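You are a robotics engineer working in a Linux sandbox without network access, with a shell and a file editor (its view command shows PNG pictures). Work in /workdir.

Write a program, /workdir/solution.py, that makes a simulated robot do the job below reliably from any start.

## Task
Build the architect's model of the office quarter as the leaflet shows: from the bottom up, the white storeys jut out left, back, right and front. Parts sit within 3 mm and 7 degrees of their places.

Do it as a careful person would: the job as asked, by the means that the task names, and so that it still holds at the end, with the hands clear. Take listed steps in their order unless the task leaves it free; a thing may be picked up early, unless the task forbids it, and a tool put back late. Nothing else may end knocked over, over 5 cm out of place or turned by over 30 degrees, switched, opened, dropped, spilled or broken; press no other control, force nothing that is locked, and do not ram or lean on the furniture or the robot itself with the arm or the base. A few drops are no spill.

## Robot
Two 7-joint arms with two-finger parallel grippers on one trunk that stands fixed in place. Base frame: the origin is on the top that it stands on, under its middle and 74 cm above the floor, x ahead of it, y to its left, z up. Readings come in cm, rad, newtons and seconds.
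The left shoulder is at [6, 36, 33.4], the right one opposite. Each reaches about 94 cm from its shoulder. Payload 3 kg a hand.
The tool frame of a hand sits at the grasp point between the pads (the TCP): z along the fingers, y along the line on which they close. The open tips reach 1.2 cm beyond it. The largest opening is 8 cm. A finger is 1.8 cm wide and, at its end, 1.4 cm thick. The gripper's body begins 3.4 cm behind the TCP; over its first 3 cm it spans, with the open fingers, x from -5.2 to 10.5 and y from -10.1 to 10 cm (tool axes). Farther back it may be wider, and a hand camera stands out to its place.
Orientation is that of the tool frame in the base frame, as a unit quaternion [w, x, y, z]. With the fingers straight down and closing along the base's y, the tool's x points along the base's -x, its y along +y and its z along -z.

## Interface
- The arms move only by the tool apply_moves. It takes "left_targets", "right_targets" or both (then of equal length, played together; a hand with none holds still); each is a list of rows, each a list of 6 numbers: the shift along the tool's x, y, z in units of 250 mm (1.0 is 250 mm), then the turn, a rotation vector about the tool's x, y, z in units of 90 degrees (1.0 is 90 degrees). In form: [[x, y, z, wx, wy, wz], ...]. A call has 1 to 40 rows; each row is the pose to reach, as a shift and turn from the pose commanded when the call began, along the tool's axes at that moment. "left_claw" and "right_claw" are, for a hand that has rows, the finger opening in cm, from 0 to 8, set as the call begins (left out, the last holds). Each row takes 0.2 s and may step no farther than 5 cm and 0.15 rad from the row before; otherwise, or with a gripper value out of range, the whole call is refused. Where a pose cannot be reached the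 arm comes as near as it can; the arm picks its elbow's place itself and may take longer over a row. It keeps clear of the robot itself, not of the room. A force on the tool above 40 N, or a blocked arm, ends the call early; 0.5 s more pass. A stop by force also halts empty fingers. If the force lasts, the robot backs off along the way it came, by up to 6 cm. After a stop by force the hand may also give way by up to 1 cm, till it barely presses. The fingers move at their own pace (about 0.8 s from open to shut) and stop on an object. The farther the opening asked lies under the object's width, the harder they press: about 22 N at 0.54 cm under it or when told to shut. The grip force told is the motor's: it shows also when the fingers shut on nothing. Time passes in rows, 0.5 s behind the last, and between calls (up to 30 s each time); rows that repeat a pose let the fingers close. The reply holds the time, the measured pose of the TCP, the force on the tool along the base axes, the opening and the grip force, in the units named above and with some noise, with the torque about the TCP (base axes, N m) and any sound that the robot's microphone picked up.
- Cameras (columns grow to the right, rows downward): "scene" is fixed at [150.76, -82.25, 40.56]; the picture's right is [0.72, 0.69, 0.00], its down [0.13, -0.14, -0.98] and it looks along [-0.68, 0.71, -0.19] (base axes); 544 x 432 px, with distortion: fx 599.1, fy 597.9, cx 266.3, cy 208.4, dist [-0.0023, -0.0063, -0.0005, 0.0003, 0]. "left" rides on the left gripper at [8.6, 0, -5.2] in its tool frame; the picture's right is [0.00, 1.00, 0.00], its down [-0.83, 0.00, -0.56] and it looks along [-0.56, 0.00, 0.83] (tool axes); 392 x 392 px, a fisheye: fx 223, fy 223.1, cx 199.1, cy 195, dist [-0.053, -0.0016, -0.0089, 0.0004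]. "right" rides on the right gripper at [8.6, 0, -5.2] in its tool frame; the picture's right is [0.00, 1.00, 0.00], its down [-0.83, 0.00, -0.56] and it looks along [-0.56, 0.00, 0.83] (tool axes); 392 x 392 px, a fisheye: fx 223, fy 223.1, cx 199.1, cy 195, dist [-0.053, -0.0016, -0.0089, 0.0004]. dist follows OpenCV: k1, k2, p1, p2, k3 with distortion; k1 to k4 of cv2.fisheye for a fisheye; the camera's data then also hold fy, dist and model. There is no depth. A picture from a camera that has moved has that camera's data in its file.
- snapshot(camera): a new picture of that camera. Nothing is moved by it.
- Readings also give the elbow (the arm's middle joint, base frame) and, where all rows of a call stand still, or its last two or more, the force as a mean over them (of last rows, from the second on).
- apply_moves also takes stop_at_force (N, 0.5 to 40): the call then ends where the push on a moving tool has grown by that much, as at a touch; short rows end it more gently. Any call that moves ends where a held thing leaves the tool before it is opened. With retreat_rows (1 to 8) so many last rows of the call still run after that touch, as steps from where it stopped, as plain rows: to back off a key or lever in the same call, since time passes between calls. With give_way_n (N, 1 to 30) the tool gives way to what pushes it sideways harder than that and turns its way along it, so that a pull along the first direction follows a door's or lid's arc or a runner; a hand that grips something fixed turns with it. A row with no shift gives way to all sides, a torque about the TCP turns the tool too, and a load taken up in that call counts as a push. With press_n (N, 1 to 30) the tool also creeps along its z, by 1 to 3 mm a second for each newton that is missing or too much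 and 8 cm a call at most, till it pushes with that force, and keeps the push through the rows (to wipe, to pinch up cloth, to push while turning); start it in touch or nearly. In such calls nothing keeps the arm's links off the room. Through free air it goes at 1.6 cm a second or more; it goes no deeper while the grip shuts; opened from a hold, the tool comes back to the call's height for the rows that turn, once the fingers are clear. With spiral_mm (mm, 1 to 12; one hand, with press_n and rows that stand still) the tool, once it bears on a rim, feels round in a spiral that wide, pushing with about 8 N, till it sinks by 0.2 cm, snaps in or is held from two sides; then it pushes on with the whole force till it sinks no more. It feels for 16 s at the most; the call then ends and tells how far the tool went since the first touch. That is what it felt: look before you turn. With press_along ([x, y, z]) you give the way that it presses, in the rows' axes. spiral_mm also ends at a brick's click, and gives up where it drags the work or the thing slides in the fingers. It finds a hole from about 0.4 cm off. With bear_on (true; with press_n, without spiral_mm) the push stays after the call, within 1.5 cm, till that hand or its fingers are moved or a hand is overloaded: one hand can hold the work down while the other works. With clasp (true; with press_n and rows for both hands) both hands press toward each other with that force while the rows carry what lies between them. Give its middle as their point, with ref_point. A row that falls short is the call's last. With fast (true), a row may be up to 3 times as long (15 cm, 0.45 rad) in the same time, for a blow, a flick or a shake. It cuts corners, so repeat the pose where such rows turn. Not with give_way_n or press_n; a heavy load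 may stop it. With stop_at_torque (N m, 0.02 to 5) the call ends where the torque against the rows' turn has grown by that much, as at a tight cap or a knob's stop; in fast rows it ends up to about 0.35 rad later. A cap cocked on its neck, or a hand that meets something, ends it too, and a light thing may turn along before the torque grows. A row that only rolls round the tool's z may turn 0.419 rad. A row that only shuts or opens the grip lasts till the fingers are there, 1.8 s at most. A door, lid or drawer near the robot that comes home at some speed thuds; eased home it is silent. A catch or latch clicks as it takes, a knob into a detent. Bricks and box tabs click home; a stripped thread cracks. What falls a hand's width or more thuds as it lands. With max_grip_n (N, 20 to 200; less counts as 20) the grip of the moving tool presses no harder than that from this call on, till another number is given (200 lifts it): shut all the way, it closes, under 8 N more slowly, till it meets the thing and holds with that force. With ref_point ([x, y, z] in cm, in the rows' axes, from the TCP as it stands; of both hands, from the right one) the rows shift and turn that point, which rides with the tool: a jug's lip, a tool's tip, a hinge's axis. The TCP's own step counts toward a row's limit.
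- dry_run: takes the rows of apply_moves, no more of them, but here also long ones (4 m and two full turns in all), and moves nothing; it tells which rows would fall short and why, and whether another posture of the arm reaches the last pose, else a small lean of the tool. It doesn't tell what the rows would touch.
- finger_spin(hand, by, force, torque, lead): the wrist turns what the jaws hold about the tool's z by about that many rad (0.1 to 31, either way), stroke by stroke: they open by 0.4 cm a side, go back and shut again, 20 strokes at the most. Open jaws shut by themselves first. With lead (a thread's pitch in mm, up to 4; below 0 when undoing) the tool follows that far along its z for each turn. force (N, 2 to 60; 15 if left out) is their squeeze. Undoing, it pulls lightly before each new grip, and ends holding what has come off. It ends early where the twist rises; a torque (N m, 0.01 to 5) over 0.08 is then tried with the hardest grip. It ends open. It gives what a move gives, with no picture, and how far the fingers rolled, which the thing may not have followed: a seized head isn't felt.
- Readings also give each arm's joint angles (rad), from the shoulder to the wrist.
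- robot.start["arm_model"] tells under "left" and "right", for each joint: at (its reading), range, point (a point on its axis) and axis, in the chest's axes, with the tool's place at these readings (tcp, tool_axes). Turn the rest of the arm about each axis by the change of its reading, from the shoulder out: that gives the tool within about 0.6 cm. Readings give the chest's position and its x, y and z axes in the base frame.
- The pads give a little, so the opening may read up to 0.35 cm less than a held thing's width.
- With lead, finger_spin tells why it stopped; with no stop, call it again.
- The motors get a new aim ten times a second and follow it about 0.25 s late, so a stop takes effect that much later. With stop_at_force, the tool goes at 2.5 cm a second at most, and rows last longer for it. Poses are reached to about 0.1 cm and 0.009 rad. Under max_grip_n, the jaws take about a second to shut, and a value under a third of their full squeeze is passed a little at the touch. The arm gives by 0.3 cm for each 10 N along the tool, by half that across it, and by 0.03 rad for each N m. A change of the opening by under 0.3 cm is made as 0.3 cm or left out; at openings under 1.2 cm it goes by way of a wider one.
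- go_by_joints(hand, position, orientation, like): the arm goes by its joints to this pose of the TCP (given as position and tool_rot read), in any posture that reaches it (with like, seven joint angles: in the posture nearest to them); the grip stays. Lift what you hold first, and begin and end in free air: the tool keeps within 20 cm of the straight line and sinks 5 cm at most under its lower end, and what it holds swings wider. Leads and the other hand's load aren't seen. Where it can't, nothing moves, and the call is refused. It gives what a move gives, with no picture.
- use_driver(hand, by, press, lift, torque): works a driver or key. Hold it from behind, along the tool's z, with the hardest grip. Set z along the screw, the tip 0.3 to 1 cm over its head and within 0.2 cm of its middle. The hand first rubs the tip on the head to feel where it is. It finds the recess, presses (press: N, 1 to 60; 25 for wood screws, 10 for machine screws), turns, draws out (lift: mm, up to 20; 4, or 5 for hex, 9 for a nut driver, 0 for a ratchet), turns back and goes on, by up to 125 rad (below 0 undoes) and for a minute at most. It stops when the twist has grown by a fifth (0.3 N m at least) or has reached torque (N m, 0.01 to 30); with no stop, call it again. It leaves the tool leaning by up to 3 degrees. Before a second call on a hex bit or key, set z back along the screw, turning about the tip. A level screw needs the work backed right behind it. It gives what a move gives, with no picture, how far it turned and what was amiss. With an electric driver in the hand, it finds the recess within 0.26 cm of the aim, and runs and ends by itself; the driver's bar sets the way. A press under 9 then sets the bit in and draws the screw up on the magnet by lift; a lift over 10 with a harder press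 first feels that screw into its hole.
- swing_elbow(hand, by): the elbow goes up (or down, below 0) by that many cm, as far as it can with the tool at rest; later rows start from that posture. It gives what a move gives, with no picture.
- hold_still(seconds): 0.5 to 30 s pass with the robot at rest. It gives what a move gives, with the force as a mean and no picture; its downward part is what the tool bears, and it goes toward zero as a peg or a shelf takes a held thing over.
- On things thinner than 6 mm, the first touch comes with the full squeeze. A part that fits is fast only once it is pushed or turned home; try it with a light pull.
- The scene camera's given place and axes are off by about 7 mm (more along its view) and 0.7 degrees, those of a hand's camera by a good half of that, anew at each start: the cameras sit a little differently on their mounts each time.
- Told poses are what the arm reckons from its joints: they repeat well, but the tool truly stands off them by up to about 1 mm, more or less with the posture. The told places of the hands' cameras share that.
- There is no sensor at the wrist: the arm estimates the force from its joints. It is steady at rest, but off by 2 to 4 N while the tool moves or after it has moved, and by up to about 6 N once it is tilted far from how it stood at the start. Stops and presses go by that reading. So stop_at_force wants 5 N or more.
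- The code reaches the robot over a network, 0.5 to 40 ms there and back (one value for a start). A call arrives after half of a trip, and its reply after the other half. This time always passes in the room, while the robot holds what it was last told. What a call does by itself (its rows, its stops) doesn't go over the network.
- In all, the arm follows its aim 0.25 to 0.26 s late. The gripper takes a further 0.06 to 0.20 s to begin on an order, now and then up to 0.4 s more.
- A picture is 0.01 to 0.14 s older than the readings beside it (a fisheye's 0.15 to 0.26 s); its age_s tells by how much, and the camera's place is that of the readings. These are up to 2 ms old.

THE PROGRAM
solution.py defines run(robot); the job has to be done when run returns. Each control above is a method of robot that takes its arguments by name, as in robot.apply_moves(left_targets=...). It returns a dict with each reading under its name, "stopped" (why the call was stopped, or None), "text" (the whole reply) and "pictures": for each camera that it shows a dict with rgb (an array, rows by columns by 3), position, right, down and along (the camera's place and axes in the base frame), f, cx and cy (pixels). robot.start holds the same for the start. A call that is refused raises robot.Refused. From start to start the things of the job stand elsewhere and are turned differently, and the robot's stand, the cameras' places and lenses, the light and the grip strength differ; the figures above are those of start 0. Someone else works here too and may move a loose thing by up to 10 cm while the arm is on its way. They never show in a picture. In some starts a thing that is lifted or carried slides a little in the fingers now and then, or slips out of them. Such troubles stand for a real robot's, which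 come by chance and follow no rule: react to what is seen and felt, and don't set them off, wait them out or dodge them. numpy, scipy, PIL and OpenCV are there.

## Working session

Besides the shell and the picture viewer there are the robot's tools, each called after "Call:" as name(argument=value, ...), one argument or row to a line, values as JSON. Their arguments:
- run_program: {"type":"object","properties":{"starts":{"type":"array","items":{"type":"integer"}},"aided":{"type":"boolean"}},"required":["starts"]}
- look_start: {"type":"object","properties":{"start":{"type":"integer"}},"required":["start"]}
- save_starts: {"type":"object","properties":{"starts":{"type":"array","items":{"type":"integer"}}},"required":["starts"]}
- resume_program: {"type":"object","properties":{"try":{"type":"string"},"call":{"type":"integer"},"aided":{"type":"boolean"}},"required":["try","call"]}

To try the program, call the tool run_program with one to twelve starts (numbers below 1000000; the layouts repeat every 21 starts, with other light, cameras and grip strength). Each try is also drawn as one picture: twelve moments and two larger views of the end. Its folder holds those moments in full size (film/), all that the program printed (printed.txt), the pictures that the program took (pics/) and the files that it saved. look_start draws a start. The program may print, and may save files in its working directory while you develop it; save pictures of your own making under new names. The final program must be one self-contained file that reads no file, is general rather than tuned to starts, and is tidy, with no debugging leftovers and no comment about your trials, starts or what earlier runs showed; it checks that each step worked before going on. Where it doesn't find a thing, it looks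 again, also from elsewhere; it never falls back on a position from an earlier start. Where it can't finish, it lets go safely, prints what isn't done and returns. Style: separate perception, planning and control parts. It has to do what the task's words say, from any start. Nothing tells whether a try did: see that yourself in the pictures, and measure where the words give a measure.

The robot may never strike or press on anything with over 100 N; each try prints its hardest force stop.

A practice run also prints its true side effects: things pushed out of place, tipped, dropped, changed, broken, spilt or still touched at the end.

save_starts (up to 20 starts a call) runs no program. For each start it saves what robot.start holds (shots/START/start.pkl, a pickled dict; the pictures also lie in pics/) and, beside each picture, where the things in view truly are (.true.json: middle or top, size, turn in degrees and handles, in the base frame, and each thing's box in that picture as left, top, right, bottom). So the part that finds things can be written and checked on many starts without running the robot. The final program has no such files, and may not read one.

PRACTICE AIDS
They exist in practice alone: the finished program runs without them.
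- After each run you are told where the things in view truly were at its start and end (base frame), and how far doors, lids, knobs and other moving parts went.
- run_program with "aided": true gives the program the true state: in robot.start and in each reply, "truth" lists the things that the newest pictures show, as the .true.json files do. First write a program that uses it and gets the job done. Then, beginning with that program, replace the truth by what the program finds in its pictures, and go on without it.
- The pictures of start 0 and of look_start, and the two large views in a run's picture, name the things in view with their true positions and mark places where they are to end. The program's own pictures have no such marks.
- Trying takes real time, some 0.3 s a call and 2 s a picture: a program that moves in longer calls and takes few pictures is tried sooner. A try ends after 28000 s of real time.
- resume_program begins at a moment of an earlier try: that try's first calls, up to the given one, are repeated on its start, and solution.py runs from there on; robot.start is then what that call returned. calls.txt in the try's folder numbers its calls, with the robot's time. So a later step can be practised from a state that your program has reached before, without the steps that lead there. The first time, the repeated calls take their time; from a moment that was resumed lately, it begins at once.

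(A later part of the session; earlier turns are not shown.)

```bash
cd /workdir; cat src/6_job.py
```

```text
# ======================================================================================
# The job
# ======================================================================================

WORK_MIDDLE = (52.0, 10.0)
OVERVIEW_HEIGHT = 42.0
PLACE_TOLERANCE, CROWN_TOLERANCE, TURN_TOLERANCE = 0.3, 0.25, 7.0
TRIES_PER_STEP, SEARCHES_PER_STEP = 12, 3
SEAT_OFFSETS = [(0, 0)] * 4 + [(radius * np.cos(angle), radius * np.sin(angle))
                               for radius, count in ((0.2, 6), (0.4, 8)) for angle in np.arange(count) * 2 * np.pi / count]


class Scout:
    """Takes the hands about and keeps the picture of the world up to date."""

    def __init__(self, robot):
        self.driver, self.world = Driver(robot), World()
        self.arms = self.driver.arms
        self.planner = Planner(self.world, self.arms)

    def go(self, arm, goal, opening=None, alone=True):
        """Takes a hand to a tool pose; if it works alone, the other arm is parked first."""
        if alone:
            self.park(self.planner.other(arm))
        widest = None if opening is None else max(opening, arm.opening)
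        tools = None if arm.sag > 0.8 and not arm.load else self.planner.route(arm, goal, widest)
        if tools is None:
            self.park(arm)
            tools = self.planner.route(arm, goal, widest)
        if tools is None:
            raise NoWay(f"the {arm.side} hand has no clear way")
        self.driver.travel(arm, tools, opening)

    def park(self, arm):
        if not arm.is_parked:
            tools = self.planner.route(arm, arm.parking)
            if tools is None:
                self.unwind(arm)
                tools = self.planner.route(arm, arm.parking)
            if tools is None:
                raise NoWay(f"the {arm.side} hand has no clear way back")
            self.driver.travel(arm, tools)
        if arm.sag > 0.3:
            self.driver.raise_elbow(arm)

    def unwind(self, arm):
        """Rises straight into free air and takes up the usual posture there."""
        tools = self.planner.way_up(arm)
        if tools is not None:
            self.driver.travel(arm, tools)
            self.driver.raise_elbow(arm)

    def look(self, target, offset, arms=None, yaw=None):
        """A list with a view of a target from an offset, or from higher up; empty if no arm gets there."""
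        arms = arms or [arm for arm in self.arms if arm.load is None]
        for rise in (0, 4, 9, 15):
            for arm, tool in self.planner.viewpoints(arms, target + offset + rise * EZ, target, yaw)[:2]:
                with contextlib.suppress(NoWay):
                    self.go(arm, tool, 8.0)
                    return [self.driver.picture(arm)]
        return []

    def look_around(self, target, distance, height, count=4, start=45):
        return [view for rotation in yaws(360 / count, start, start + 359)
                for view in self.look(target, rotation @ (distance, 0, height))]

    def find_layout(self):
        for arm in self.arms:
            self.driver.travel(arm, leg(arm.tool, raised(arm.tool, max(0, arm.parking[2, 3] + 2 - arm.tool[2, 3]))), 8.0)
        for shift in ((0, 0), (-8, 0), (0, -14), (0, 14)):
            middle = np.add(WORK_MIDDLE, shift)
            views = [view for arm in self.arms
                     for view in self.look(np.array([middle[0] + 5, middle[1] + 10 * arm.outward, 0]), (-9, 0, OVERVIEW_HEIGHT), [arm], 0)]
            if views and self.world.find_layout(views, middle):
                return views
        raise Trouble("the plinth, the board and the leaflet were not found")

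    def survey_views(self, arm, shift=0.0):
        """Pictures of the arm's side of the board, from close above."""
        spots = transform(self.world.board.frame, [(x + shift, y) + (BOARD_TOP,) for row, x in enumerate((-32, -16, 0, 16, 32))
                                                   for y in (11, -3, -16)[::(-1) ** row]])
        ours = [spot for spot in spots if (spot[1] > self.world.board.centre[1] - 8) == (arm.outward > 0)]
        ours.sort(key=lambda spot: round(arm.outward * (spot[1] - self.world.board.centre[1]) / 16))
        return [view for spot in ours for view in self.look(spot, (-4.5, 0, 22), [arm], 0)]

    def board_space(self, top=5.0):
        return transform(self.world.board.frame, block_of_points((0, 0), (48, 26), top))

    def survey(self):
        """Finds the layout, learns how the cameras sit and finds the parts."""
        overviews, close, views = self.find_layout(), [], []
        for arm in self.arms[::-1]:
            for yaw in (80, 0, -90, -170):
                yaw *= arm.outward
                close += self.look(self.world.plinth.centre, turn(EZ, yaw) @ (-8, 0, 22), [arm], yaw)
            views += self.survey_views(arm)
        self.world.calibrate(overviews + close)
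        self.world.track_layout(overviews + views)
        self.search(views + close, self.board_space())

    def missing(self):
        return self.world.missing([arm.load.thing for arm in self.arms if arm.load])

    def search(self, views, points):
        """Looks for the missing parts at the points; where a find is not beyond doubt, it looks again from near by."""
        world, search = self.world, Search(self.world, views, points)
        for shape, count in self.missing().items():
            found = search.find(shape, count)
            sure = [result for result in found if beyond_doubt(shape, result)][:count]
            world.loose += [Thing(shape, result.frame, result.score) for result in sure]
            self.look_closer(shape, [result.frame for result in found if not beyond_doubt(shape, result)], count - len(sure))

    def look_closer(self, shape, frames, count):
        """Looks from near by at some poses where a part may be, and takes in the best finds, up to a count."""
        world, unlikely = self.world, []
        for frame in frames[:count + 3]:
            centre = transform(frame, shape.anchor)
            if count == 0 or world.leaflet.body.distances(centre[None])[0] < 1.0:
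                continue
            views, solids = self.look_around(centre, 10, 13, 3), world.solids()
            fits = [settle(shape, frame, views, solids), examine(shape, centre, views, solids)]
            best = world.credit(shape, max((other for other in fits if other), key=lambda other: other.score))
            if best.score > LIKELY:
                world.loose.append(Thing(shape, best.frame, best.score))
                count -= 1
            elif best.score > DOUBTFUL:
                unlikely.append(best)
        for result in sorted(unlikely, key=lambda result: -result.score):
            if count and plausibility(shape, result.frame, world.solids()) > 0.5:
                world.loose.append(Thing(shape, result.frame, result.score))
                count -= 1

    def look_again(self, spot):
        """Brings up to date what is known about the surroundings of a spot."""
        target = np.array([*spot[:2], BOARD_TOP])
        self.review(self.look_around(target, 9, 21), block_of_points(target, 16, 6))

    def look_everywhere(self, attempt):
        views = [view for arm in self.arms for view in self.survey_views(arm, (7, -7, 0)[attempt % 3])]
        self.review(views, self.board_space(5.0 + 5 * (attempt > 0)))

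    def review(self, views, points):
        world = self.world
        over_plinth = [view for view in views if np.linalg.norm((view.eye - world.plinth.centre)[:2]) < 20]
        if over_plinth and not world.track_plinth(over_plinth):
            self.refind_plinth()
        world.track_loose(views)
        self.search(views, points)
        if over_plinth and self.missing():
            self.search_plinth(views, points)

    def search_plinth(self, views, points):
        """Looks for missing parts on the plinth, where they stand out less, and at the next seats."""
        world = self.world
        points = points[world.plinth.body.distances(points * (1, 1, 0), 2.0) < 2.0]
        if len(points):
            self.search(views, points)
        for shape in self.missing():
            seats = [world.aim(index) for index in world.open_steps() if STEPS[index].shape is shape]
            self.look_closer(shape, seats[:1], 1)

    def refind_plinth(self):
        if not self.world.find_plinth(self.look_around(self.world.plinth.centre, 10, 34, 3)):
            raise Trouble("the plinth is not where it was")


class Handler(Scout):
    """Picks parts up, passes them from hand to hand and sets them down."""

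    @contextlib.contextmanager
    def trying(self, stance):
        """Makes the planner shy of a stance in which something goes wrong."""
        try:
            yield
        except Trouble as trouble:
            if not isinstance(trouble, Moved):
                self.planner.note_failure(stance)
            raise

    def withdraw(self, arm):
        self.driver.travel(arm, leg(arm.commanded, backed(arm.commanded, STAND_OFF), stride=2.0))

    def take(self, thing, stance, check):
        """Brings a hand from its stand-off to a part and closes it. The check refits the part in pictures on the way."""
        arm, grasp, name, views = stance.arm, stance.grasp, thing.shape.name, []
        for distance in (3.0, 0.0) if thing.shape.is_peg else (0.0,):
            views.append(self.driver.picture(arm))
            check(thing, stance, views)
            goal = thing.frame @ grasp.hold
            self.driver.glide(arm, backed(goal, (goal[:3, 3] - arm.tool[:3, 3]) @ goal[:3, 2]))
            self.driver.feel(arm, backed(goal, distance), 0.5)
            if np.linalg.norm(backed(goal, distance)[:3, 3] - arm.tool[:3, 3]) > 0.3:
                self.withdraw(arm)
                raise Missed(f"the hand met something on its way to the {name}", thing.centre)
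        offset = transform(inverse(goal), arm.tool[:3, 3]) * (1, 0, 1)
        if not self.driver.close_on(arm, grasp.width):
            self.driver.release(arm, stance.opening)
            self.withdraw(arm)
            raise Missed(f"the fingers did not close on the {name}", thing.centre)
        return Load(thing, Grasp(thing.shape, grasp.hold @ pose(offset), grasp.width))

    def check_room(self, obstacles, thing, stance):
        tool = thing.frame @ stance.grasp.hold
        if min(obstacles.gap(hand_body(stance.opening), backed(tool, distance)) for distance in (0, 1, 2, 4)) < -0.3:
            raise Trouble(f"there is no room for the hand at the {thing.shape.name}")

    def check_lying(self, thing, stance, views):
        gone = self.world.track_loose(views, thing)
        if gone:
            raise Moved(f"the {gone[0].shape.name} is not where it was", gone[0].centre)
        self.check_room(self.planner.obstacles([thing]), thing, stance)

    def check_offered(self, thing, stance, views):
        giver = self.planner.other(stance.arm)
        hand = giver.load.grasp.hand.placed(giver.tool)
        result = fit(thing.shape, thing.frame, views, hand.solids, belief(0.15, 2), expected=giver.load_frame)
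        if result.score > DOUBTFUL:
            thing.move_to(result.frame)
        self.check_room(hand, thing, stance)

    def pick(self, thing, stance):
        arm = stance.arm
        thing.move_to(stance.frame)
        self.go(arm, backed(stance.frame @ stance.grasp.hold, STAND_OFF), stance.opening)
        try:
            arm.load = self.take(thing, stance, self.check_lying)
        except Missed:
            self.world.forget(thing)
            raise
        self.world.loose.remove(thing)
        self.driver.travel(arm, leg(arm.commanded, raised(arm.commanded, 3.5), stride=1.2))

    def measure_load(self, arm, view, height_known=False):
        """Refits how the load sits in the fingers."""
        result = measure_held(arm.load.thing.shape, arm.load_frame, view, self.world.solids(), height_known)
        arm.hold_at(result.frame if result.score > DOUBTFUL / 2 else arm.load_frame)

    def hand_over(self, give, take):
        giver, taker, thing = give.arm, take.arm, give.arm.load.thing
        self.go(giver, give.frame @ giver.load.grasp.hold)
        self.measure_load(giver, self.driver.picture(giver))
        giver.hold_at(thing.frame @ inverse(give.frame) @ take.frame)
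        self.go(taker, backed(thing.frame @ take.grasp.hold, STAND_OFF), take.opening, alone=False)
        taker.load = self.take(thing, take, self.check_offered)
        self.driver.release(giver, give.opening)
        self.withdraw(giver)

    def leave_loose(self, arm, opening):
        thing = arm.load.thing
        thing.move_to(arm.load_frame)
        thing.moves += 1
        self.driver.relieve(arm)
        self.driver.release(arm, opening)
        self.world.loose.append(thing)
        self.withdraw(arm)

    def put_down(self, stance):
        """Leaves the load at a free spot."""
        arm, thing = stance.arm, stance.arm.load.thing
        self.go(arm, raised(stance.frame, 3) @ arm.load.grasp.hold)
        self.measure_load(arm, self.driver.picture(arm))
        self.driver.glide(arm, raised(stance.frame, 2.5) @ arm.load.grasp.hold)
        self.driver.feel(arm, raised(stance.frame, -0.3) @ arm.load.grasp.hold, 0.3)
        self.leave_loose(arm, stance.opening)
        if self.world.track_loose([self.driver.picture(arm)], thing):
            raise Moved(f"the {thing.shape.name} did not stay where it was put", thing.centre)

    def empty_hands(self):
        """Sets down whatever a hand holds; where no free spot can be reached, it is lowered where it is."""
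        for arm in self.arms:
            if arm.load:
                thing = arm.load.thing
                plan = self.planner.plan_set_down(thing, arm.holding) or self.planner.plan_set_down(thing, arm.holding, least=-0.6)
                if plan:
                    with self.trying(plan.drop):
                        self.put_down(plan.drop)
                    continue
                self.driver.feel(arm, raised(arm.tool, -arm.load_frame[2, 3]), 0.5)
                self.leave_loose(arm, arm.opening + 1.0)
                raise Trouble(f"the {thing.shape.name} had to be left where it was", thing.centre)

    def recover(self, trouble):
        """Empties the hands and looks where things went wrong."""
        spots = [trouble.spot]
        for _ in range(4):
            try:
                self.empty_hands()
                while spots:
                    spot = spots.pop()
                    if spot is not None:
                        self.look_again(spot)
                return
            except Trouble as further:
                print(f"While recovering: {further}.")
                spots.append(further.spot)


class Builder(Handler):
    """Builds the model step by step, checking each."""

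    def __init__(self, robot):
        super().__init__(robot)
        self.tries, self.searches = Counter(), Counter()

    def sight_seat(self, arm, index, height_known):
        """Measures the load, the plinth and the carrier in one picture. False if the plinth has been moved."""
        world, view = self.world, self.driver.picture(arm)
        self.measure_load(arm, view, height_known)
        hiding = arm.load.thing.body.solids
        if not world.track_plinth([view], hiding):
            self.park(arm)
            self.refind_plinth()
            return False
        if STEPS[index].carrier is not None:
            carrier = world.seated[STEPS[index].carrier]
            result = world.track(carrier, [view], hiding, 0.1)
            if result.score <= DOUBTFUL:
                result = max(result, world.track(carrier, [view], hiding), key=lambda other: other.score)
            if result.score > DOUBTFUL:
                carrier.move_to(result.frame)
            elif result.score < DOUBTFUL / 2 and result.seen > 25:
                raise Trouble(f"the {carrier.shape.name} is not seen at its place", carrier.centre)
        return True

    def lower(self, arm, index, goal, feeling_round):
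        """Lowers the load to a touch, and presses it on where it may slide home. Returns how high it stays."""
        step = STEPS[index]

        def height():
            return arm.load_frame[2, 3] - self.world.aim(index)[2, 3]

        self.driver.feel(arm, goal, 0.15)
        if step.shape.is_peg and -0.22 < height() - step.depth < 0.8:
            arm.hold_at(raised(arm.load_frame, step.depth - height()))
        if feeling_round and height() > 0.4 * step.depth:
            self.driver.feel_round(arm, TOUCH_FORCE)
        if step.shape is not SPIRE and 0.15 < height() < step.depth - 0.3 * step.shape.is_peg:
            self.driver.feel(arm, raised(arm.tool, -height() - 0.7), 0.1, PRESS_FORCE)
        if step.shape.is_peg and 0 < height() < 0.45 * step.depth:
            arm.hold_at(raised(arm.load_frame, -height()))
        return height()

    def off_aim(self, arm, index):
        """The shift from the load's anchor to where that belongs."""
        anchor = STEPS[index].shape.anchor
        return transform(self.world.aim(index), anchor) - transform(arm.load_frame, anchor)

    def stands_home(self, arm, index):
        """Whether a picture shows that the held peg stands in its hole."""
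        view = self.driver.picture(arm)
        self.world.track_plinth([view], arm.load.thing.shape.body.placed(arm.load_frame).solids)
        self.measure_load(arm, view)
        return np.linalg.norm(self.off_aim(arm, index)) < 0.38 and degrees_between(arm.load_frame[:3, 2], EZ) < 16

    def leave_seated(self, arm, index, opening):
        """Lets go without any push on the part. A tree is first set upright, since it would tip in its hole."""
        thing, aim = arm.load.thing, self.world.aim(index)
        frame = aim if thing.shape.is_peg else raised(arm.load_frame, aim[2, 3] - arm.load_frame[2, 3])
        self.driver.relieve(arm, 0.15 * thing.shape.is_peg, self.off_aim(arm, index)[:2] * (thing.shape is TREE))
        self.driver.release(arm, opening)
        thing.move_to(frame)
        self.world.seated[index] = thing
        self.withdraw(arm)

    def seat(self, index, stance):
        """Lowers the load onto its stud or into its hole and lets go. False if it has to be planned anew."""
        arm, step, world = stance.arm, STEPS[index], self.world
        variant, on_rim = inverse(world.aim(index)) @ stance.frame, False
        spirals = {TREE: (1, 2), SPIRE: ()}.get(step.shape, (2, 3))

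        def tool_at(height, offset=(0, 0)):
            return shifted(world.aim(index), (*offset, height)) @ variant @ arm.load.grasp.hold

        self.go(arm, tool_at(step.depth + HOVER))
        for attempt, offset in enumerate(SEAT_OFFSETS[:None if step.shape.is_peg else 10]):
            if (attempt < 4 or step.shape.is_peg) and not self.sight_seat(arm, index, on_rim):
                return False
            obstacles = self.planner.obstacles()
            openings = (approach(obstacles, tool_at(0), stance.grasp.width, least)[1] for least in (-0.05, -0.3))
            opening = next(filter(None, openings), None)
            if opening is None:
                return False
            self.driver.glide(arm, tool_at(max(step.depth + 0.3, arm.load_frame[2, 3] - world.aim(index)[2, 3] - 0.4), offset), 0.4)
            height = self.lower(arm, index, tool_at(-0.3, offset), attempt in spirals)
            if height < 0.25 and (not step.shape.is_peg or self.stands_home(arm, index)):
                self.leave_seated(arm, index, opening)
                return True
            on_rim = step.shape.is_peg and abs(height - step.depth) < 0.05
            self.driver.relieve(arm, max(step.depth - height, 0) + 0.5)
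            if height > step.depth + 0.5 and attempt > 0:
                break
        raise Trouble(f"the {step.name} would not go home", world.aim(index)[:3, 3])

    def confirm(self, index, views, margin):
        """Refits a seated part in the views. Tells whether it is at its place, within a share of the tolerance."""
        thing = self.world.seated[index]
        result = self.world.track(thing, views)
        if result.score > DOUBTFUL:
            thing.move_to(result.frame)
        return result.score > DOUBTFUL and self.in_place(index, result.frame, margin)

    def in_place(self, index, frame, margin):
        distance, angle = self.world.misfit(index, frame)
        tolerance = CROWN_TOLERANCE if STEPS[index].shape is TREE else PLACE_TOLERANCE
        return distance < margin * tolerance and angle < margin * TURN_TOLERANCE

    def inspect(self, index):
        """Looks at the top part of a stack from several sides. If it is amiss, it counts as loose again."""
        world, thing = self.world, self.world.seated[index]
        views = self.look_around(thing.centre, 12, 11, 3)
        if not world.track_plinth(views):
            self.refind_plinth()
        if len(views) < 2 or self.confirm(index, views, 0.9):
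            return
        solids = world.solids(thing)
        right = fit(thing.shape, world.place(index), views, solids, belief(0.08, 1.5))
        other = examine(thing.shape, transform(thing.frame, thing.shape.anchor), views, solids)
        if self.in_place(index, right.frame, 1) and right.score > max(DOUBTFUL / 2, 0.9 * other.score if other else 0):
            thing.move_to(right.frame)
            return
        print(f"{STEPS[index].name}: it does not sit right.")
        world.loose.append(world.seated.pop(index))
        if other and other.score > DOUBTFUL:
            thing.move_to(other.frame)
        if STEPS[index].carrier is not None:
            self.inspect(STEPS[index].carrier)
        if not other or other.score <= DOUBTFUL:
            self.look_again(thing.centre)

    def carry_out(self, index, plan):
        with self.trying(plan.pick):
            self.pick(plan.thing, plan.pick)
        if not plan.seats:
            with self.trying(plan.drop):
                self.put_down(plan.drop)
            return
        for _ in range(4):
            arm, seated = plan.drop.arm, False
            with contextlib.suppress(NoWay), self.trying(plan.drop):
                if plan.meeting:
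                    self.hand_over(*plan.meeting)
                seated = self.seat(index, plan.drop)
            if seated:
                view = self.driver.picture(arm)
                if not (self.world.track_plinth([view]) and self.confirm(index, [view], 0.75)):
                    self.inspect(index)
                return
            holder = next(arm for arm in self.arms if arm.load)
            plan = self.planner.plan_seating(index, [plan.thing], held=holder.holding)
            if plan is None:
                break
        raise Trouble(f"the {STEPS[index].name} cannot be seated as it is held")

    def look_for(self, shape, attempt):
        """Looks anew at the known parts of a kind and, failing those, over the whole table."""
        known = [thing for thing in self.world.loose if thing.shape is shape]
        for thing in known:
            self.world.loose.remove(thing)
            self.look_again(thing.centre)
        if attempt or not known:
            self.look_everywhere(attempt)

    def check_model(self):
        """Looks at the whole model from all sides, and more closely at each stack whose top seems amiss."""
        world = self.world
        views = self.look_around(world.plinth.centre + 5 * EZ, 19, 20)
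        if not world.track_plinth(views):
            self.refind_plinth()
        for index in world.stack_tops():
            if not self.confirm(index, best_views(views, world.seated[index].centre + EZ, [], 4) or views, 0.9):
                self.inspect(index)

    def undone(self):
        return [index for index in range(len(STEPS)) if index not in self.world.seated]

    def next_step(self):
        """The first step that is not done, has its carrier and has not been given up; else None."""
        return next((index for index in self.world.open_steps()
                     if self.tries[index] < TRIES_PER_STEP and self.searches[index] <= SEARCHES_PER_STEP), None)

    def try_step(self, index):
        self.tries[index] += 1
        plan = self.planner.plan_step(index)
        if plan:
            self.carry_out(index, plan)
            return
        self.searches[index] += 1
        if self.searches[index] <= SEARCHES_PER_STEP:
            self.look_for(STEPS[index].shape, self.searches[index] - 1)

    def clear_surroundings(self):
        """Moves the parts away that could not be taken once the model stands next to them."""
        for thing in list(self.world.loose):
            try:
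                plan = thing in self.world.loose and self.planner.plan_rescue(thing)
                if plan:
                    self.carry_out(None, plan)
            except Trouble as trouble:
                print(f"Moving the {thing.shape.name}: {trouble}.")
                self.recover(trouble)

    def build(self):
        """Does the steps in their order. The model is checked after trouble near it, and at the end."""
        self.survey()
        self.clear_surroundings()
        checked, shaken = False, False
        while (index := self.next_step()) is not None or not checked:
            checked, shaken = shaken or index is None, False
            try:
                if checked:
                    self.check_model()
                else:
                    self.try_step(index)
            except Trouble as trouble:
                print(f"{'Checking' if checked else STEPS[index].name}: {trouble}.")
                self.recover(trouble)
                shaken = not checked and trouble.spot is not None and self.world.near_model(trouble.spot)

    def finish(self):
        """Leaves the hands empty and clear of the model."""
        self.recover(Trouble("the job ends"))
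        for arm in self.arms:
            self.park(arm)


def run(robot):
    builder = Builder(robot)
    for phase in (builder.build, builder.finish):
        try:
            phase()
        except Trouble as trouble:
            print(f"Stopped: {trouble}.")
    undone = [STEPS[index].name for index in builder.undone()]
    print("Not done: " + ", ".join(undone) + "." if undone else "The model is built.")
```

```bash
cd /workdir; cat src/5_control.py
```

```text
# ======================================================================================
# Control
# ======================================================================================

TOUCH_FORCE, PRESS_FORCE = 8.0, 20.0
SQUEEZE = 1.0
GIVE_PER_NEWTON = 0.03


class Trouble(Exception):
    """Something did not go as planned. The spot, if there is one, is where to look again."""

    def __init__(self, text, spot=None):
        super().__init__(text)
        self.spot = spot


class Moved(Trouble):
    """A thing is not where it was."""


class Missed(Trouble):
    """A hand did not get hold of a part."""


class NoWay(Trouble):
    """A hand has no clear way to its goal."""


class Driver:
    """Moves the arms and keeps their readings."""

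    def __init__(self, robot):
        self.robot = robot
        start = robot.start
        chest = pose(start["chest position"], np.array(start["chest axes"]).T)
        self.arms = [Arm(side, start["arm_model"][side], chest) for side in ("left", "right")]
        self.read(start)
        for arm in self.arms:
            arm.commanded = arm.tool

    def read(self, reply):
        for arm in self.arms:
            rotation = Rotation.from_quat(np.roll(reply[f"{arm.side}_tool_rot"], -1)).as_matrix()
            arm.tool, arm.joints = pose(reply[f"{arm.side}_position"], rotation), np.array(reply[f"{arm.side}_joint angles"])
            arm.opening, arm.squeeze = reply[f"{arm.side}_opening"], reply[f"{arm.side}_grasp_force"]
            arm.bearing = reply[f"{arm.side}_ft_force"][2]

    def picture(self, arm):
        return View(self.robot.snapshot(camera=arm.side)["pictures"][arm.side], arm.camera, arm.tool, arm.opening)

    @staticmethod
    def grips(arm, width):
        return arm.squeeze > 5 and max(width - 0.6, 0.08) < arm.opening < width + 0.4

    def check_loads(self):
        for arm in self.arms:
            if arm.load and not self.grips(arm, arm.load.grasp.width):
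                name, spot, arm.load = arm.load.thing.shape.name, arm.load_frame[:3, 3], None
                raise Trouble(f"the {name} slipped out of the fingers", spot)

    def command(self, name, **arguments):
        """Makes a call and takes in its readings. Returns why it was stopped, or None."""
        try:
            reply = getattr(self.robot, name)(**arguments)
        except self.robot.Refused as refusal:
            raise Trouble(f"a move was refused: {refusal}") from refusal
        self.read(reply)
        return reply["stopped"]

    def play(self, arm, tools, opening=None, **options):
        """Runs through tool poses, in as few calls as may be. Returns why it was stopped, or None.

        Rows count from the pose last commanded, which is reckoned from both the rows and the readings.
        """
        if opening is not None:
            options[f"{arm.side}_claw"] = float(np.clip(opening, 0, 8))
        while tools:
            steps = inverse(arm.commanded) @ np.array(tools[:40])
            spins = Rotation.from_matrix(steps[:, :3, :3]).as_rotvec()
            count = np.argmax(np.r_[np.linalg.norm(spins, axis=1) > 2.6, True])
            rows = np.c_[steps[:, :3, 3] / 25, spins / (np.pi / 2)][:count].round(7)
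            stopped = self.command("apply_moves", **{f"{arm.side}_targets": rows.tolist()}, **options)
            short = twist_between(arm.tool, tools[count - 1])
            if np.linalg.norm(short[:3]) > 0.8 or np.linalg.norm(short[3:]) > 0.05:
                stopped = stopped or "the arm fell short"
            arm.commanded = arm.tool if stopped else twisted(arm.tool, 0.65 * short, arm.tool[:3, 3])
            self.check_loads()
            if stopped:
                return stopped
            tools = tools[count:]
        return None

    def travel(self, arm, tools, opening=None):
        """Follows tool poses through free air and comes to rest."""
        stopped = self.play(arm, tools + (tools[-1:] or [arm.tool]) * 2, opening)
        if stopped:
            raise Trouble(f"the {arm.side} arm did not get through: {stopped}", arm.tool[:3, 3])

    @staticmethod
    def line(start, goal, stride):
        twist = twist_between(start, goal)
        count = int(np.ceil(max(np.linalg.norm(twist[:3]) / stride, np.linalg.norm(twist[3:]) / 0.05, 1)))
        return [twisted(start, twist * (row + 1) / count, start[:3, 3]) for row in range(count)]

    def glide(self, arm, goal, stride=1.0):
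        """Goes straight and slowly to a tool pose, where nothing is expected in the way."""
        self.travel(arm, self.line(arm.commanded, goal, stride))

    def feel(self, arm, goal, stride, force=TOUCH_FORCE):
        """Goes straight towards a tool pose. Tells whether a touch ended that."""
        return bool(self.play(arm, self.line(arm.commanded, goal, stride) + [goal] * 2, stop_at_force=force))

    def feel_round(self, arm, force):
        """Presses straight down and feels round in a spiral for a hole."""
        self.play(arm, [arm.commanded] * 2, press_n=force, spiral_mm=4, press_along=(-EZ @ arm.tool[:3, :3]).tolist())

    def relieve(self, arm, lift=0.0, shift=(0, 0)):
        """Raises the hand till it no longer bears on its load, and by a lift more."""
        rise = np.clip(GIVE_PER_NEWTON * arm.bearing, 0, 0.8) + lift
        if rise > 0.1:
            goal = shifted(arm.commanded, (*shift, rise))
            self.play(arm, self.line(arm.commanded, goal, 0.2) + [goal] * 2)
            arm.commanded = arm.tool

    def raise_elbow(self, arm):
        """Takes up the posture with the elbow on top, at the same tool pose."""
        orientation = np.roll(Rotation.from_matrix(arm.tool[:3, :3]).as_quat(), 1)
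        with contextlib.suppress(Trouble):
            self.command("go_by_joints", hand=arm.side, position=arm.tool[:3, 3].tolist(), orientation=orientation.tolist(),
                         like=arm.postures(arm.tool[None])[0][0].tolist())
        arm.commanded = arm.tool
        self.check_loads()

    def set_opening(self, arm, opening):
        self.play(arm, [arm.commanded] * 2, opening)

    def close_on(self, arm, width):
        """Closes the fingers on a thing of a width. Tells whether they hold it."""
        self.set_opening(arm, width - SQUEEZE)
        if not self.grips(arm, width):
            self.command("hold_still", seconds=1.0)
        return self.grips(arm, width)

    def release(self, arm, opening):
        arm.load = None
        self.set_opening(arm, opening)
        if arm.opening < opening - 0.3:
            self.command("hold_still", seconds=1.0)
```

```bash
cd /workdir; grep -n "^def \|^class \|^    def " src/3_perception.py; grep -n "def make_board" -A 26 src/2_kit.py; grep -n "def measure_held" -A 45 src/3_perception.py
```

```text
18:def colour_tones(rgb):
23:def paint_match(tones, paints):
30:def finger_solids(opening, margin=0.0):
43:class Camera:
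46:    def __init__(self):
50:    def take_white(self, plinth, views):
60:class View:
63:    def __init__(self, picture, camera, tool, opening):
80:    def frame(self):
84:    def eye(self):
87:    def project(self, points):
96:    def covers(self, pixels, margin=4):
101:    def sees(self, points, solids=()):
115:    def sample(image, pixels):
119:    def tones(self, pixels):
123:    def edge_field(self):
131:    def edge_maps(self):
138:    def paint_map(self, paint):
143:    def novelty(self, things):
153:    def seed_map(self, shape, known):
162:def outline_samples(shape, eye):
188:def edge_samples(shape, eye):
211:def spot_weights(shape, eye):
222:def match_edges(shape, frame, view, solids, reach):
260:def twist_rows(matches, centre):
264:def robust_weights(matches, residuals, scale):
268:def belief(shift, spin, axes=np.eye(3)):
278:def judge(shape, frame, views, solids):
295:def fit(shape, frame, views, solids, prior, reaches=(6, 4, 3, 2, 2), expected=None):
315:def calibrate(plinth, views, solids):
349:def draw(weights, count):
356:def template(shape, direction):
364:def rate_poses(shape, rotations, anchors, views):
391:def best_poses(shape, rotations, middles, reach, step, views):
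400:def anchored(shape, anchor, rotation):
405:def rest_rotations(shape):
416:def lookalikes(shape, frame):
423:def best_views(views, point, solids, count):
441:def plausibility(shape, frame, solids):
452:def levelled(shape, frame):
461:def settle(shape, frame, views, solids, reaches=(4, 3, 2, 2)):
463:    def rated(result, bonus=1.0):
477:def distinct_best(shape, rotations, scores, degrees, count):
487:def guesses(shape, seed, views):
499:def examine(shape, seed, views, solids):
515:class Search:
518:    def __init__(self, world, views, points):
527:    def promise(self, shape):
535:    def find(self, shape, count):
564:def beyond_doubt(shape, result):
571:def same_place(shape, frame, other):
577:def count_alike(things, shape, frame):
582:def scan(shape, rotations, middle, reach, views, solids, prior):
590:class Thing:
593:    def __init__(self, shape, frame, score=SURE):
597:    def move_to(self, frame):
602:class World:
605:    def __init__(self):
610:    def things(self):
613:    def solids(self, without=None):
616:    def stack_tops(self):
620:    def near_model(self, point):
623:    def place(self, index):
626:    def find_layout(self, views, middle):
643:    def calibrate(self, views):
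648:    def track_layout(self, views):
653:    def move_plinth(self, frame):
658:    def track_plinth(self, views, hiding=()):
666:    def find_plinth(self, views):
673:    def track(self, thing, views, hiding=(), slack=0.3):
687:    def track_loose(self, views, target=None):
709:    def forget(self, thing):
714:    def credit(self, shape, result):
718:    def missing(self, held=()):
723:    def aim(self, index):
733:    def open_steps(self):
737:    def misfit(self, index, frame):
747:def measure_held(shape, expected, view, solids, height_known=False):
327:def make_board():
328-    """The board that the kit lies on, with the rack for the trees and the spire. A slot stands for its holes."""
329-    shape = Shape("board", 1, 1.2)
330-    shape.add_box((-36.55, -15.95, 0), (36.75, 15.95, BOARD_TOP), "board")
331-    shape.spacing = 0.6
332-    shape.add_box((-12.05, -13.2, BOARD_TOP), (12.95, -10.8, RACK_TOP), "rack")
333-    shape.finish()
334-    shape.solids[1:] = [Solid.box((-12.05, y - half, 0), (12.95, y + half, top)) for y, half, top in
335-                        [(-12.8, 0.4, RACK_TOP), (-12, 0.4, RACK_TOP - TREE_DEPTH), (-11.2, 0.4, RACK_TOP)]]
336-    return shape
337-
338-
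339-def make_leaflet():
340-    """The leaflet on its stand, with its origin in the middle of its lower edge and z up its page."""
341-    shape = Shape("leaflet", 1, 1.2)
342-    shape.add_box((-21, 0, 0), (21, 0.4, 29.7), "paper", spots=False)
343-    shape.add_spots([(x, 0, z) for x in np.linspace(-20, 20, 9) for z in (0.6, 1.2)], -EY, "paper")
344-    shape.add_spots([(x, 0, z) for x in (-20.3, 20.3) for z in np.linspace(3, 24, 8)], -EY, "paper")
345-    shape.add_panel((12.08, 0, 4.45), EX * 4.38, EZ * 3.45, "plan", "paper")
346-    for x, z, paint in [(14, 6.6, "navy"), (15.3, 6.6, "navy"), (14.9, 2.4, "teal"), (8.5, 2.4, "green"), (9.8, 2.8, "green")]:
347-        shape.add_spots([(x, 0, z)] * 2, -EY, paint)
348-    shape.finish()
349-    shape.anchor = np.zeros(3)
350-    page = shape.corners @ LEAFLET_LEAN.T
351-    shape.solids = [Solid(np.r_[page, page * (1, 1, 0) - EZ * LEAFLET_FOOT] @ LEAFLET_LEAN)]
352-    return shape
353-
747:def measure_held(shape, expected, view, solids, height_known=False):
748-    """Fits a part between the fingers. It may have slid or swung there since it was at the expected pose."""
749-    axes, height = view.tool[:3, :3], belief((9, 9, 0.02 if height_known else 9), 90)
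750-    tilt = 4 if shape.is_peg else 1.5
751-    best = fit(shape, expected, [view], solids, belief((0.15, 0.05, 0.08), (tilt, tilt + 1, tilt), axes) + height, (5, 3, 2, 2))
752-    loose = belief((0.4, 0.06, 0.4), (tilt, 12, tilt), axes) + height
753-    small = [*itertools.product([0], [0] if height_known else (0, 0.4, 0.8), (0, -12, 12)), (-0.6, 0, 0), (0.6, 0, 0)]
754-    large = itertools.product((0, -0.8, 0.8, -1.6, 1.6), (0, 0.7), (0, -25, 25, -50, 50))
755-    least_gain = 1.45 if shape.is_peg and not height_known else 1.15 if shape.is_round else 1.06
756-    for slips, gain in ((small, least_gain), (large, 1.5)):
757-        starts = [twisted(expected, np.r_[aside * axes[:, 0] - drop * EZ, np.radians(swing) * axes[:, 1]], view.tool[:3, 3])
758-                  for aside, drop, swing in slips]
759-        slid = max((fit(shape, start, [view], solids, loose, (7, 4, 3, 2, 2)) for start in starts), key=lambda result: result.score)
760-        if slid.score > max(gain * best.score, 0.7 * DOUBTFUL):
761-            best = slid
762-        if best.score > DOUBTFUL:
763-            break
764-    return best
```

```bash
cd /workdir; sed -n '/^class World/,$p' src/3_perception.py
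```

```text
class World:
    """What is known of the things on the table: the layout, the loose parts and the model so far."""

    def __init__(self):
        self.board = self.leaflet = self.plinth = None
        self.loose, self.seated, self.phantoms, self.lost = [], {}, [], []

    @property
    def things(self):
        return [thing for thing in (self.board, self.leaflet, self.plinth, *self.seated.values(), *self.loose) if thing]

    def solids(self, without=None):
        return [solid for thing in self.things if thing is not without for solid in thing.body.solids]

    def stack_tops(self):
        """The seated steps that carry no other part yet."""
        return sorted(set(self.seated) - {STEPS[index].carrier for index in self.seated})

    def near_model(self, point):
        return bool(self.seated) and self.plinth.body.distances(np.array([[*point[:2], PLINTH_TOP]]), 5.0)[0] < 5.0

    def place(self, index):
        return self.plinth.frame @ STEPS[index].place

    def find_layout(self, views, middle):
        """Finds the plinth, the board and the leaflet in pictures from high up. Tells whether it did."""
        level = belief((3, 3, 0.05), (0.1, 0.1, 5))
        plinth = scan(PLINTH, yaws(3), (*middle, BOARD_TOP + PLINTH.anchor[2]), (15, 24), views, [], level)
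        if plinth.score < DOUBTFUL:
            return False
        self.plinth = Thing(PLINTH, plinth.frame)
        for camera in {view.camera for view in views}:
            camera.take_white(plinth.frame, views)
        across = np.vstack([yaws(1.5, 66, 115), yaws(1.5, -114, -65)])
        board = scan(BOARD, across, (*self.plinth.centre[:2], BOARD.anchor[2]), (9, 15), views, self.plinth.body.solids, level)
        self.board = Thing(BOARD, board.frame)
        behind = self.board.centre * (1, 1, 0) + (-24, 0, LEAFLET_FOOT)
        leaflet = scan(LEAFLET, yaws(2, 60, 121) @ LEAFLET_LEAN, behind, (9, 27), views, [], belief((3, 3, 0.1), (1, 1, 5)))
        self.leaflet = Thing(LEAFLET, leaflet.frame)
        return min(board.score, leaflet.score) > DOUBTFUL / 2

    def calibrate(self, views):
        self.plinth.move_to(calibrate(self.plinth.frame, views, []))
        for camera in {view.camera for view in views}:
            camera.take_white(self.plinth.frame, views)

    def track_layout(self, views):
        for thing, lean in ((self.board, 0.1), (self.leaflet, 1.0)):
            prior = belief((0.5, 0.5, 0.05), (lean, lean, 1))
            thing.move_to(fit(thing.shape, thing.frame, views, self.solids(thing), prior, (5, 3, 2)).frame)

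    def move_plinth(self, frame):
        change = frame @ inverse(self.plinth.frame)
        for thing in [self.plinth, *self.seated.values()]:
            thing.move_to(change @ thing.frame)

    def track_plinth(self, views, hiding=()):
        """Refits the plinth, and the model with it, if enough of it is in sight. False if it is not where it was."""
        level = pose((*self.plinth.frame[:2, 3], BOARD_TOP), turn(EZ, heading(self.plinth.frame[:3, 0])))
        result = fit(PLINTH, level, views, self.solids(self.plinth) + list(hiding), belief((0.4, 0.4, 0.08), (0.12, 0.12, 1.5)))
        if result.score > DOUBTFUL and result.seen > 30:
            self.move_plinth(result.frame)
        return result.score > DOUBTFUL or result.seen < 60

    def find_plinth(self, views):
        middle = (*self.plinth.frame[:2, 3], BOARD_TOP + PLINTH.anchor[2])
        result = scan(PLINTH, yaws(3), middle, 12, views, [], belief((3, 3, 0.05), (0.1, 0.1, 5)))
        if result.score > DOUBTFUL:
            self.move_plinth(result.frame)
        return self.track_plinth(views)

    def track(self, thing, views, hiding=(), slack=0.3):
        """Refits a part that is thought not to have moved, or only a little."""
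        shape, solids = thing.shape, self.solids(thing) + list(hiding)
        lean = 4 if shape.is_peg else 1.5
        prior = belief((slack, slack, 0.06), (lean, lean, 5))
        result = fit(shape, thing.frame, views, solids, prior)
        if result.score < 0.7 * thing.score and result.seen > 5 and slack > 0.2:
            rotations = yaws(5, -20, 21) @ thing.frame[:3, :3]
            scores, anchors = best_poses(shape, rotations, [transform(thing.frame, shape.anchor)], 1.2, 0.15, views)
            nudged = fit(shape, anchored(shape, anchors[scores.argmax()], rotations[scores.argmax()]), views, solids, prior)
            if nudged.score > max(1.3 * result.score, 0.7 * thing.score):
                return nudged
        return result

    def track_loose(self, views, target=None):
        """Refits the loose parts that the views show well, and returns those that are gone, after dropping them.

        A part that was thought gone before, and was found at the same place again, is given up less readily.
        """
        gone = []
        for thing in self.loose:
            near = [view for view in best_views(views, thing.centre, self.solids(thing), 3)
                    if np.linalg.norm(view.eye - thing.centre) < 27]
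            if thing is target:
                near = views
            if near:
                result = self.track(thing, near)
                least = min(0.55 * thing.score, DOUBTFUL) * 0.6 ** count_alike(self.lost, thing.shape, thing.frame)
                if result.score < least and (thing is target or result.seen > 15):
                    gone.append(thing)
                elif thing is target or result.score > 0.85 * thing.score:
                    thing.move_to(result.frame)
        self.loose = [thing for thing in self.loose if thing not in gone]
        self.lost += gone
        return gone

    def forget(self, thing):
        """Drops a loose part that could not be taken. A find at the same place counts for less from now on."""
        self.loose.remove(thing)
        self.phantoms.append(thing)

    def credit(self, shape, result):
        """A find, with its score lowered for each time that no such part could be taken there."""
        return result._replace(score=result.score * 0.85 ** count_alike(self.phantoms, shape, result.frame))

    def missing(self, held=()):
        """How many parts of each kind are not accounted for."""
        known = [thing.shape for thing in [*self.loose, *self.seated.values(), *held]]
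        return {shape: count - known.count(shape) for shape, count in KIT.items() if count > known.count(shape)}

    def aim(self, index):
        """Where to seat a step's part: at its place, but within the play of its socket on the carrier."""
        step, place = STEPS[index], self.place(index)
        if step.carrier is None:
            return place
        carrier = self.seated[step.carrier].frame
        offset = (carrier[:3, 3] - self.place(step.carrier)[:3, 3]) * (1, 1, 0)
        play = 0.0 if step.shape.is_peg else 0.08
        return shifted(place, unit(offset) * max(np.linalg.norm(offset) - play, 0))

    def open_steps(self):
        """The steps that are not done and have their carrier, in their order."""
        return [index for index, step in enumerate(STEPS) if index not in self.seated and step.carrier in (None, *self.seated)]

    def misfit(self, index, frame):
        """How far, in cm and degrees, a pose is from a step's place."""
        shape, place = STEPS[index].shape, self.place(index)
        points = [shape.centre, shape.anchor]
        distance = np.linalg.norm(transform(frame, points) - transform(place, points), axis=1).max()
        if shape.is_round:
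            return distance, degrees_between(frame[:3, 2], place[:3, 2])
        return distance, np.degrees(Rotation.from_matrix((inverse(frame) @ place @ shape.symmetries)[:, :3, :3]).magnitude().min())


def measure_held(shape, expected, view, solids, height_known=False):
    """Fits a part between the fingers. It may have slid or swung there since it was at the expected pose."""
    axes, height = view.tool[:3, :3], belief((9, 9, 0.02 if height_known else 9), 90)
    tilt = 4 if shape.is_peg else 1.5
    best = fit(shape, expected, [view], solids, belief((0.15, 0.05, 0.08), (tilt, tilt + 1, tilt), axes) + height, (5, 3, 2, 2))
    loose = belief((0.4, 0.06, 0.4), (tilt, 12, tilt), axes) + height
    small = [*itertools.product([0], [0] if height_known else (0, 0.4, 0.8), (0, -12, 12)), (-0.6, 0, 0), (0.6, 0, 0)]
    large = itertools.product((0, -0.8, 0.8, -1.6, 1.6), (0, 0.7), (0, -25, 25, -50, 50))
    least_gain = 1.45 if shape.is_peg and not height_known else 1.15 if shape.is_round else 1.06
    for slips, gain in ((small, least_gain), (large, 1.5)):
        starts = [twisted(expected, np.r_[aside * axes[:, 0] - drop * EZ, np.radians(swing) * axes[:, 1]], view.tool[:3, 3])
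                  for aside, drop, swing in slips]
        slid = max((fit(shape, start, [view], solids, loose, (7, 4, 3, 2, 2)) for start in starts), key=lambda result: result.score)
        if slid.score > max(gain * best.score, 0.7 * DOUBTFUL):
            best = slid
        if best.score > DOUBTFUL:
            break
    return best
```

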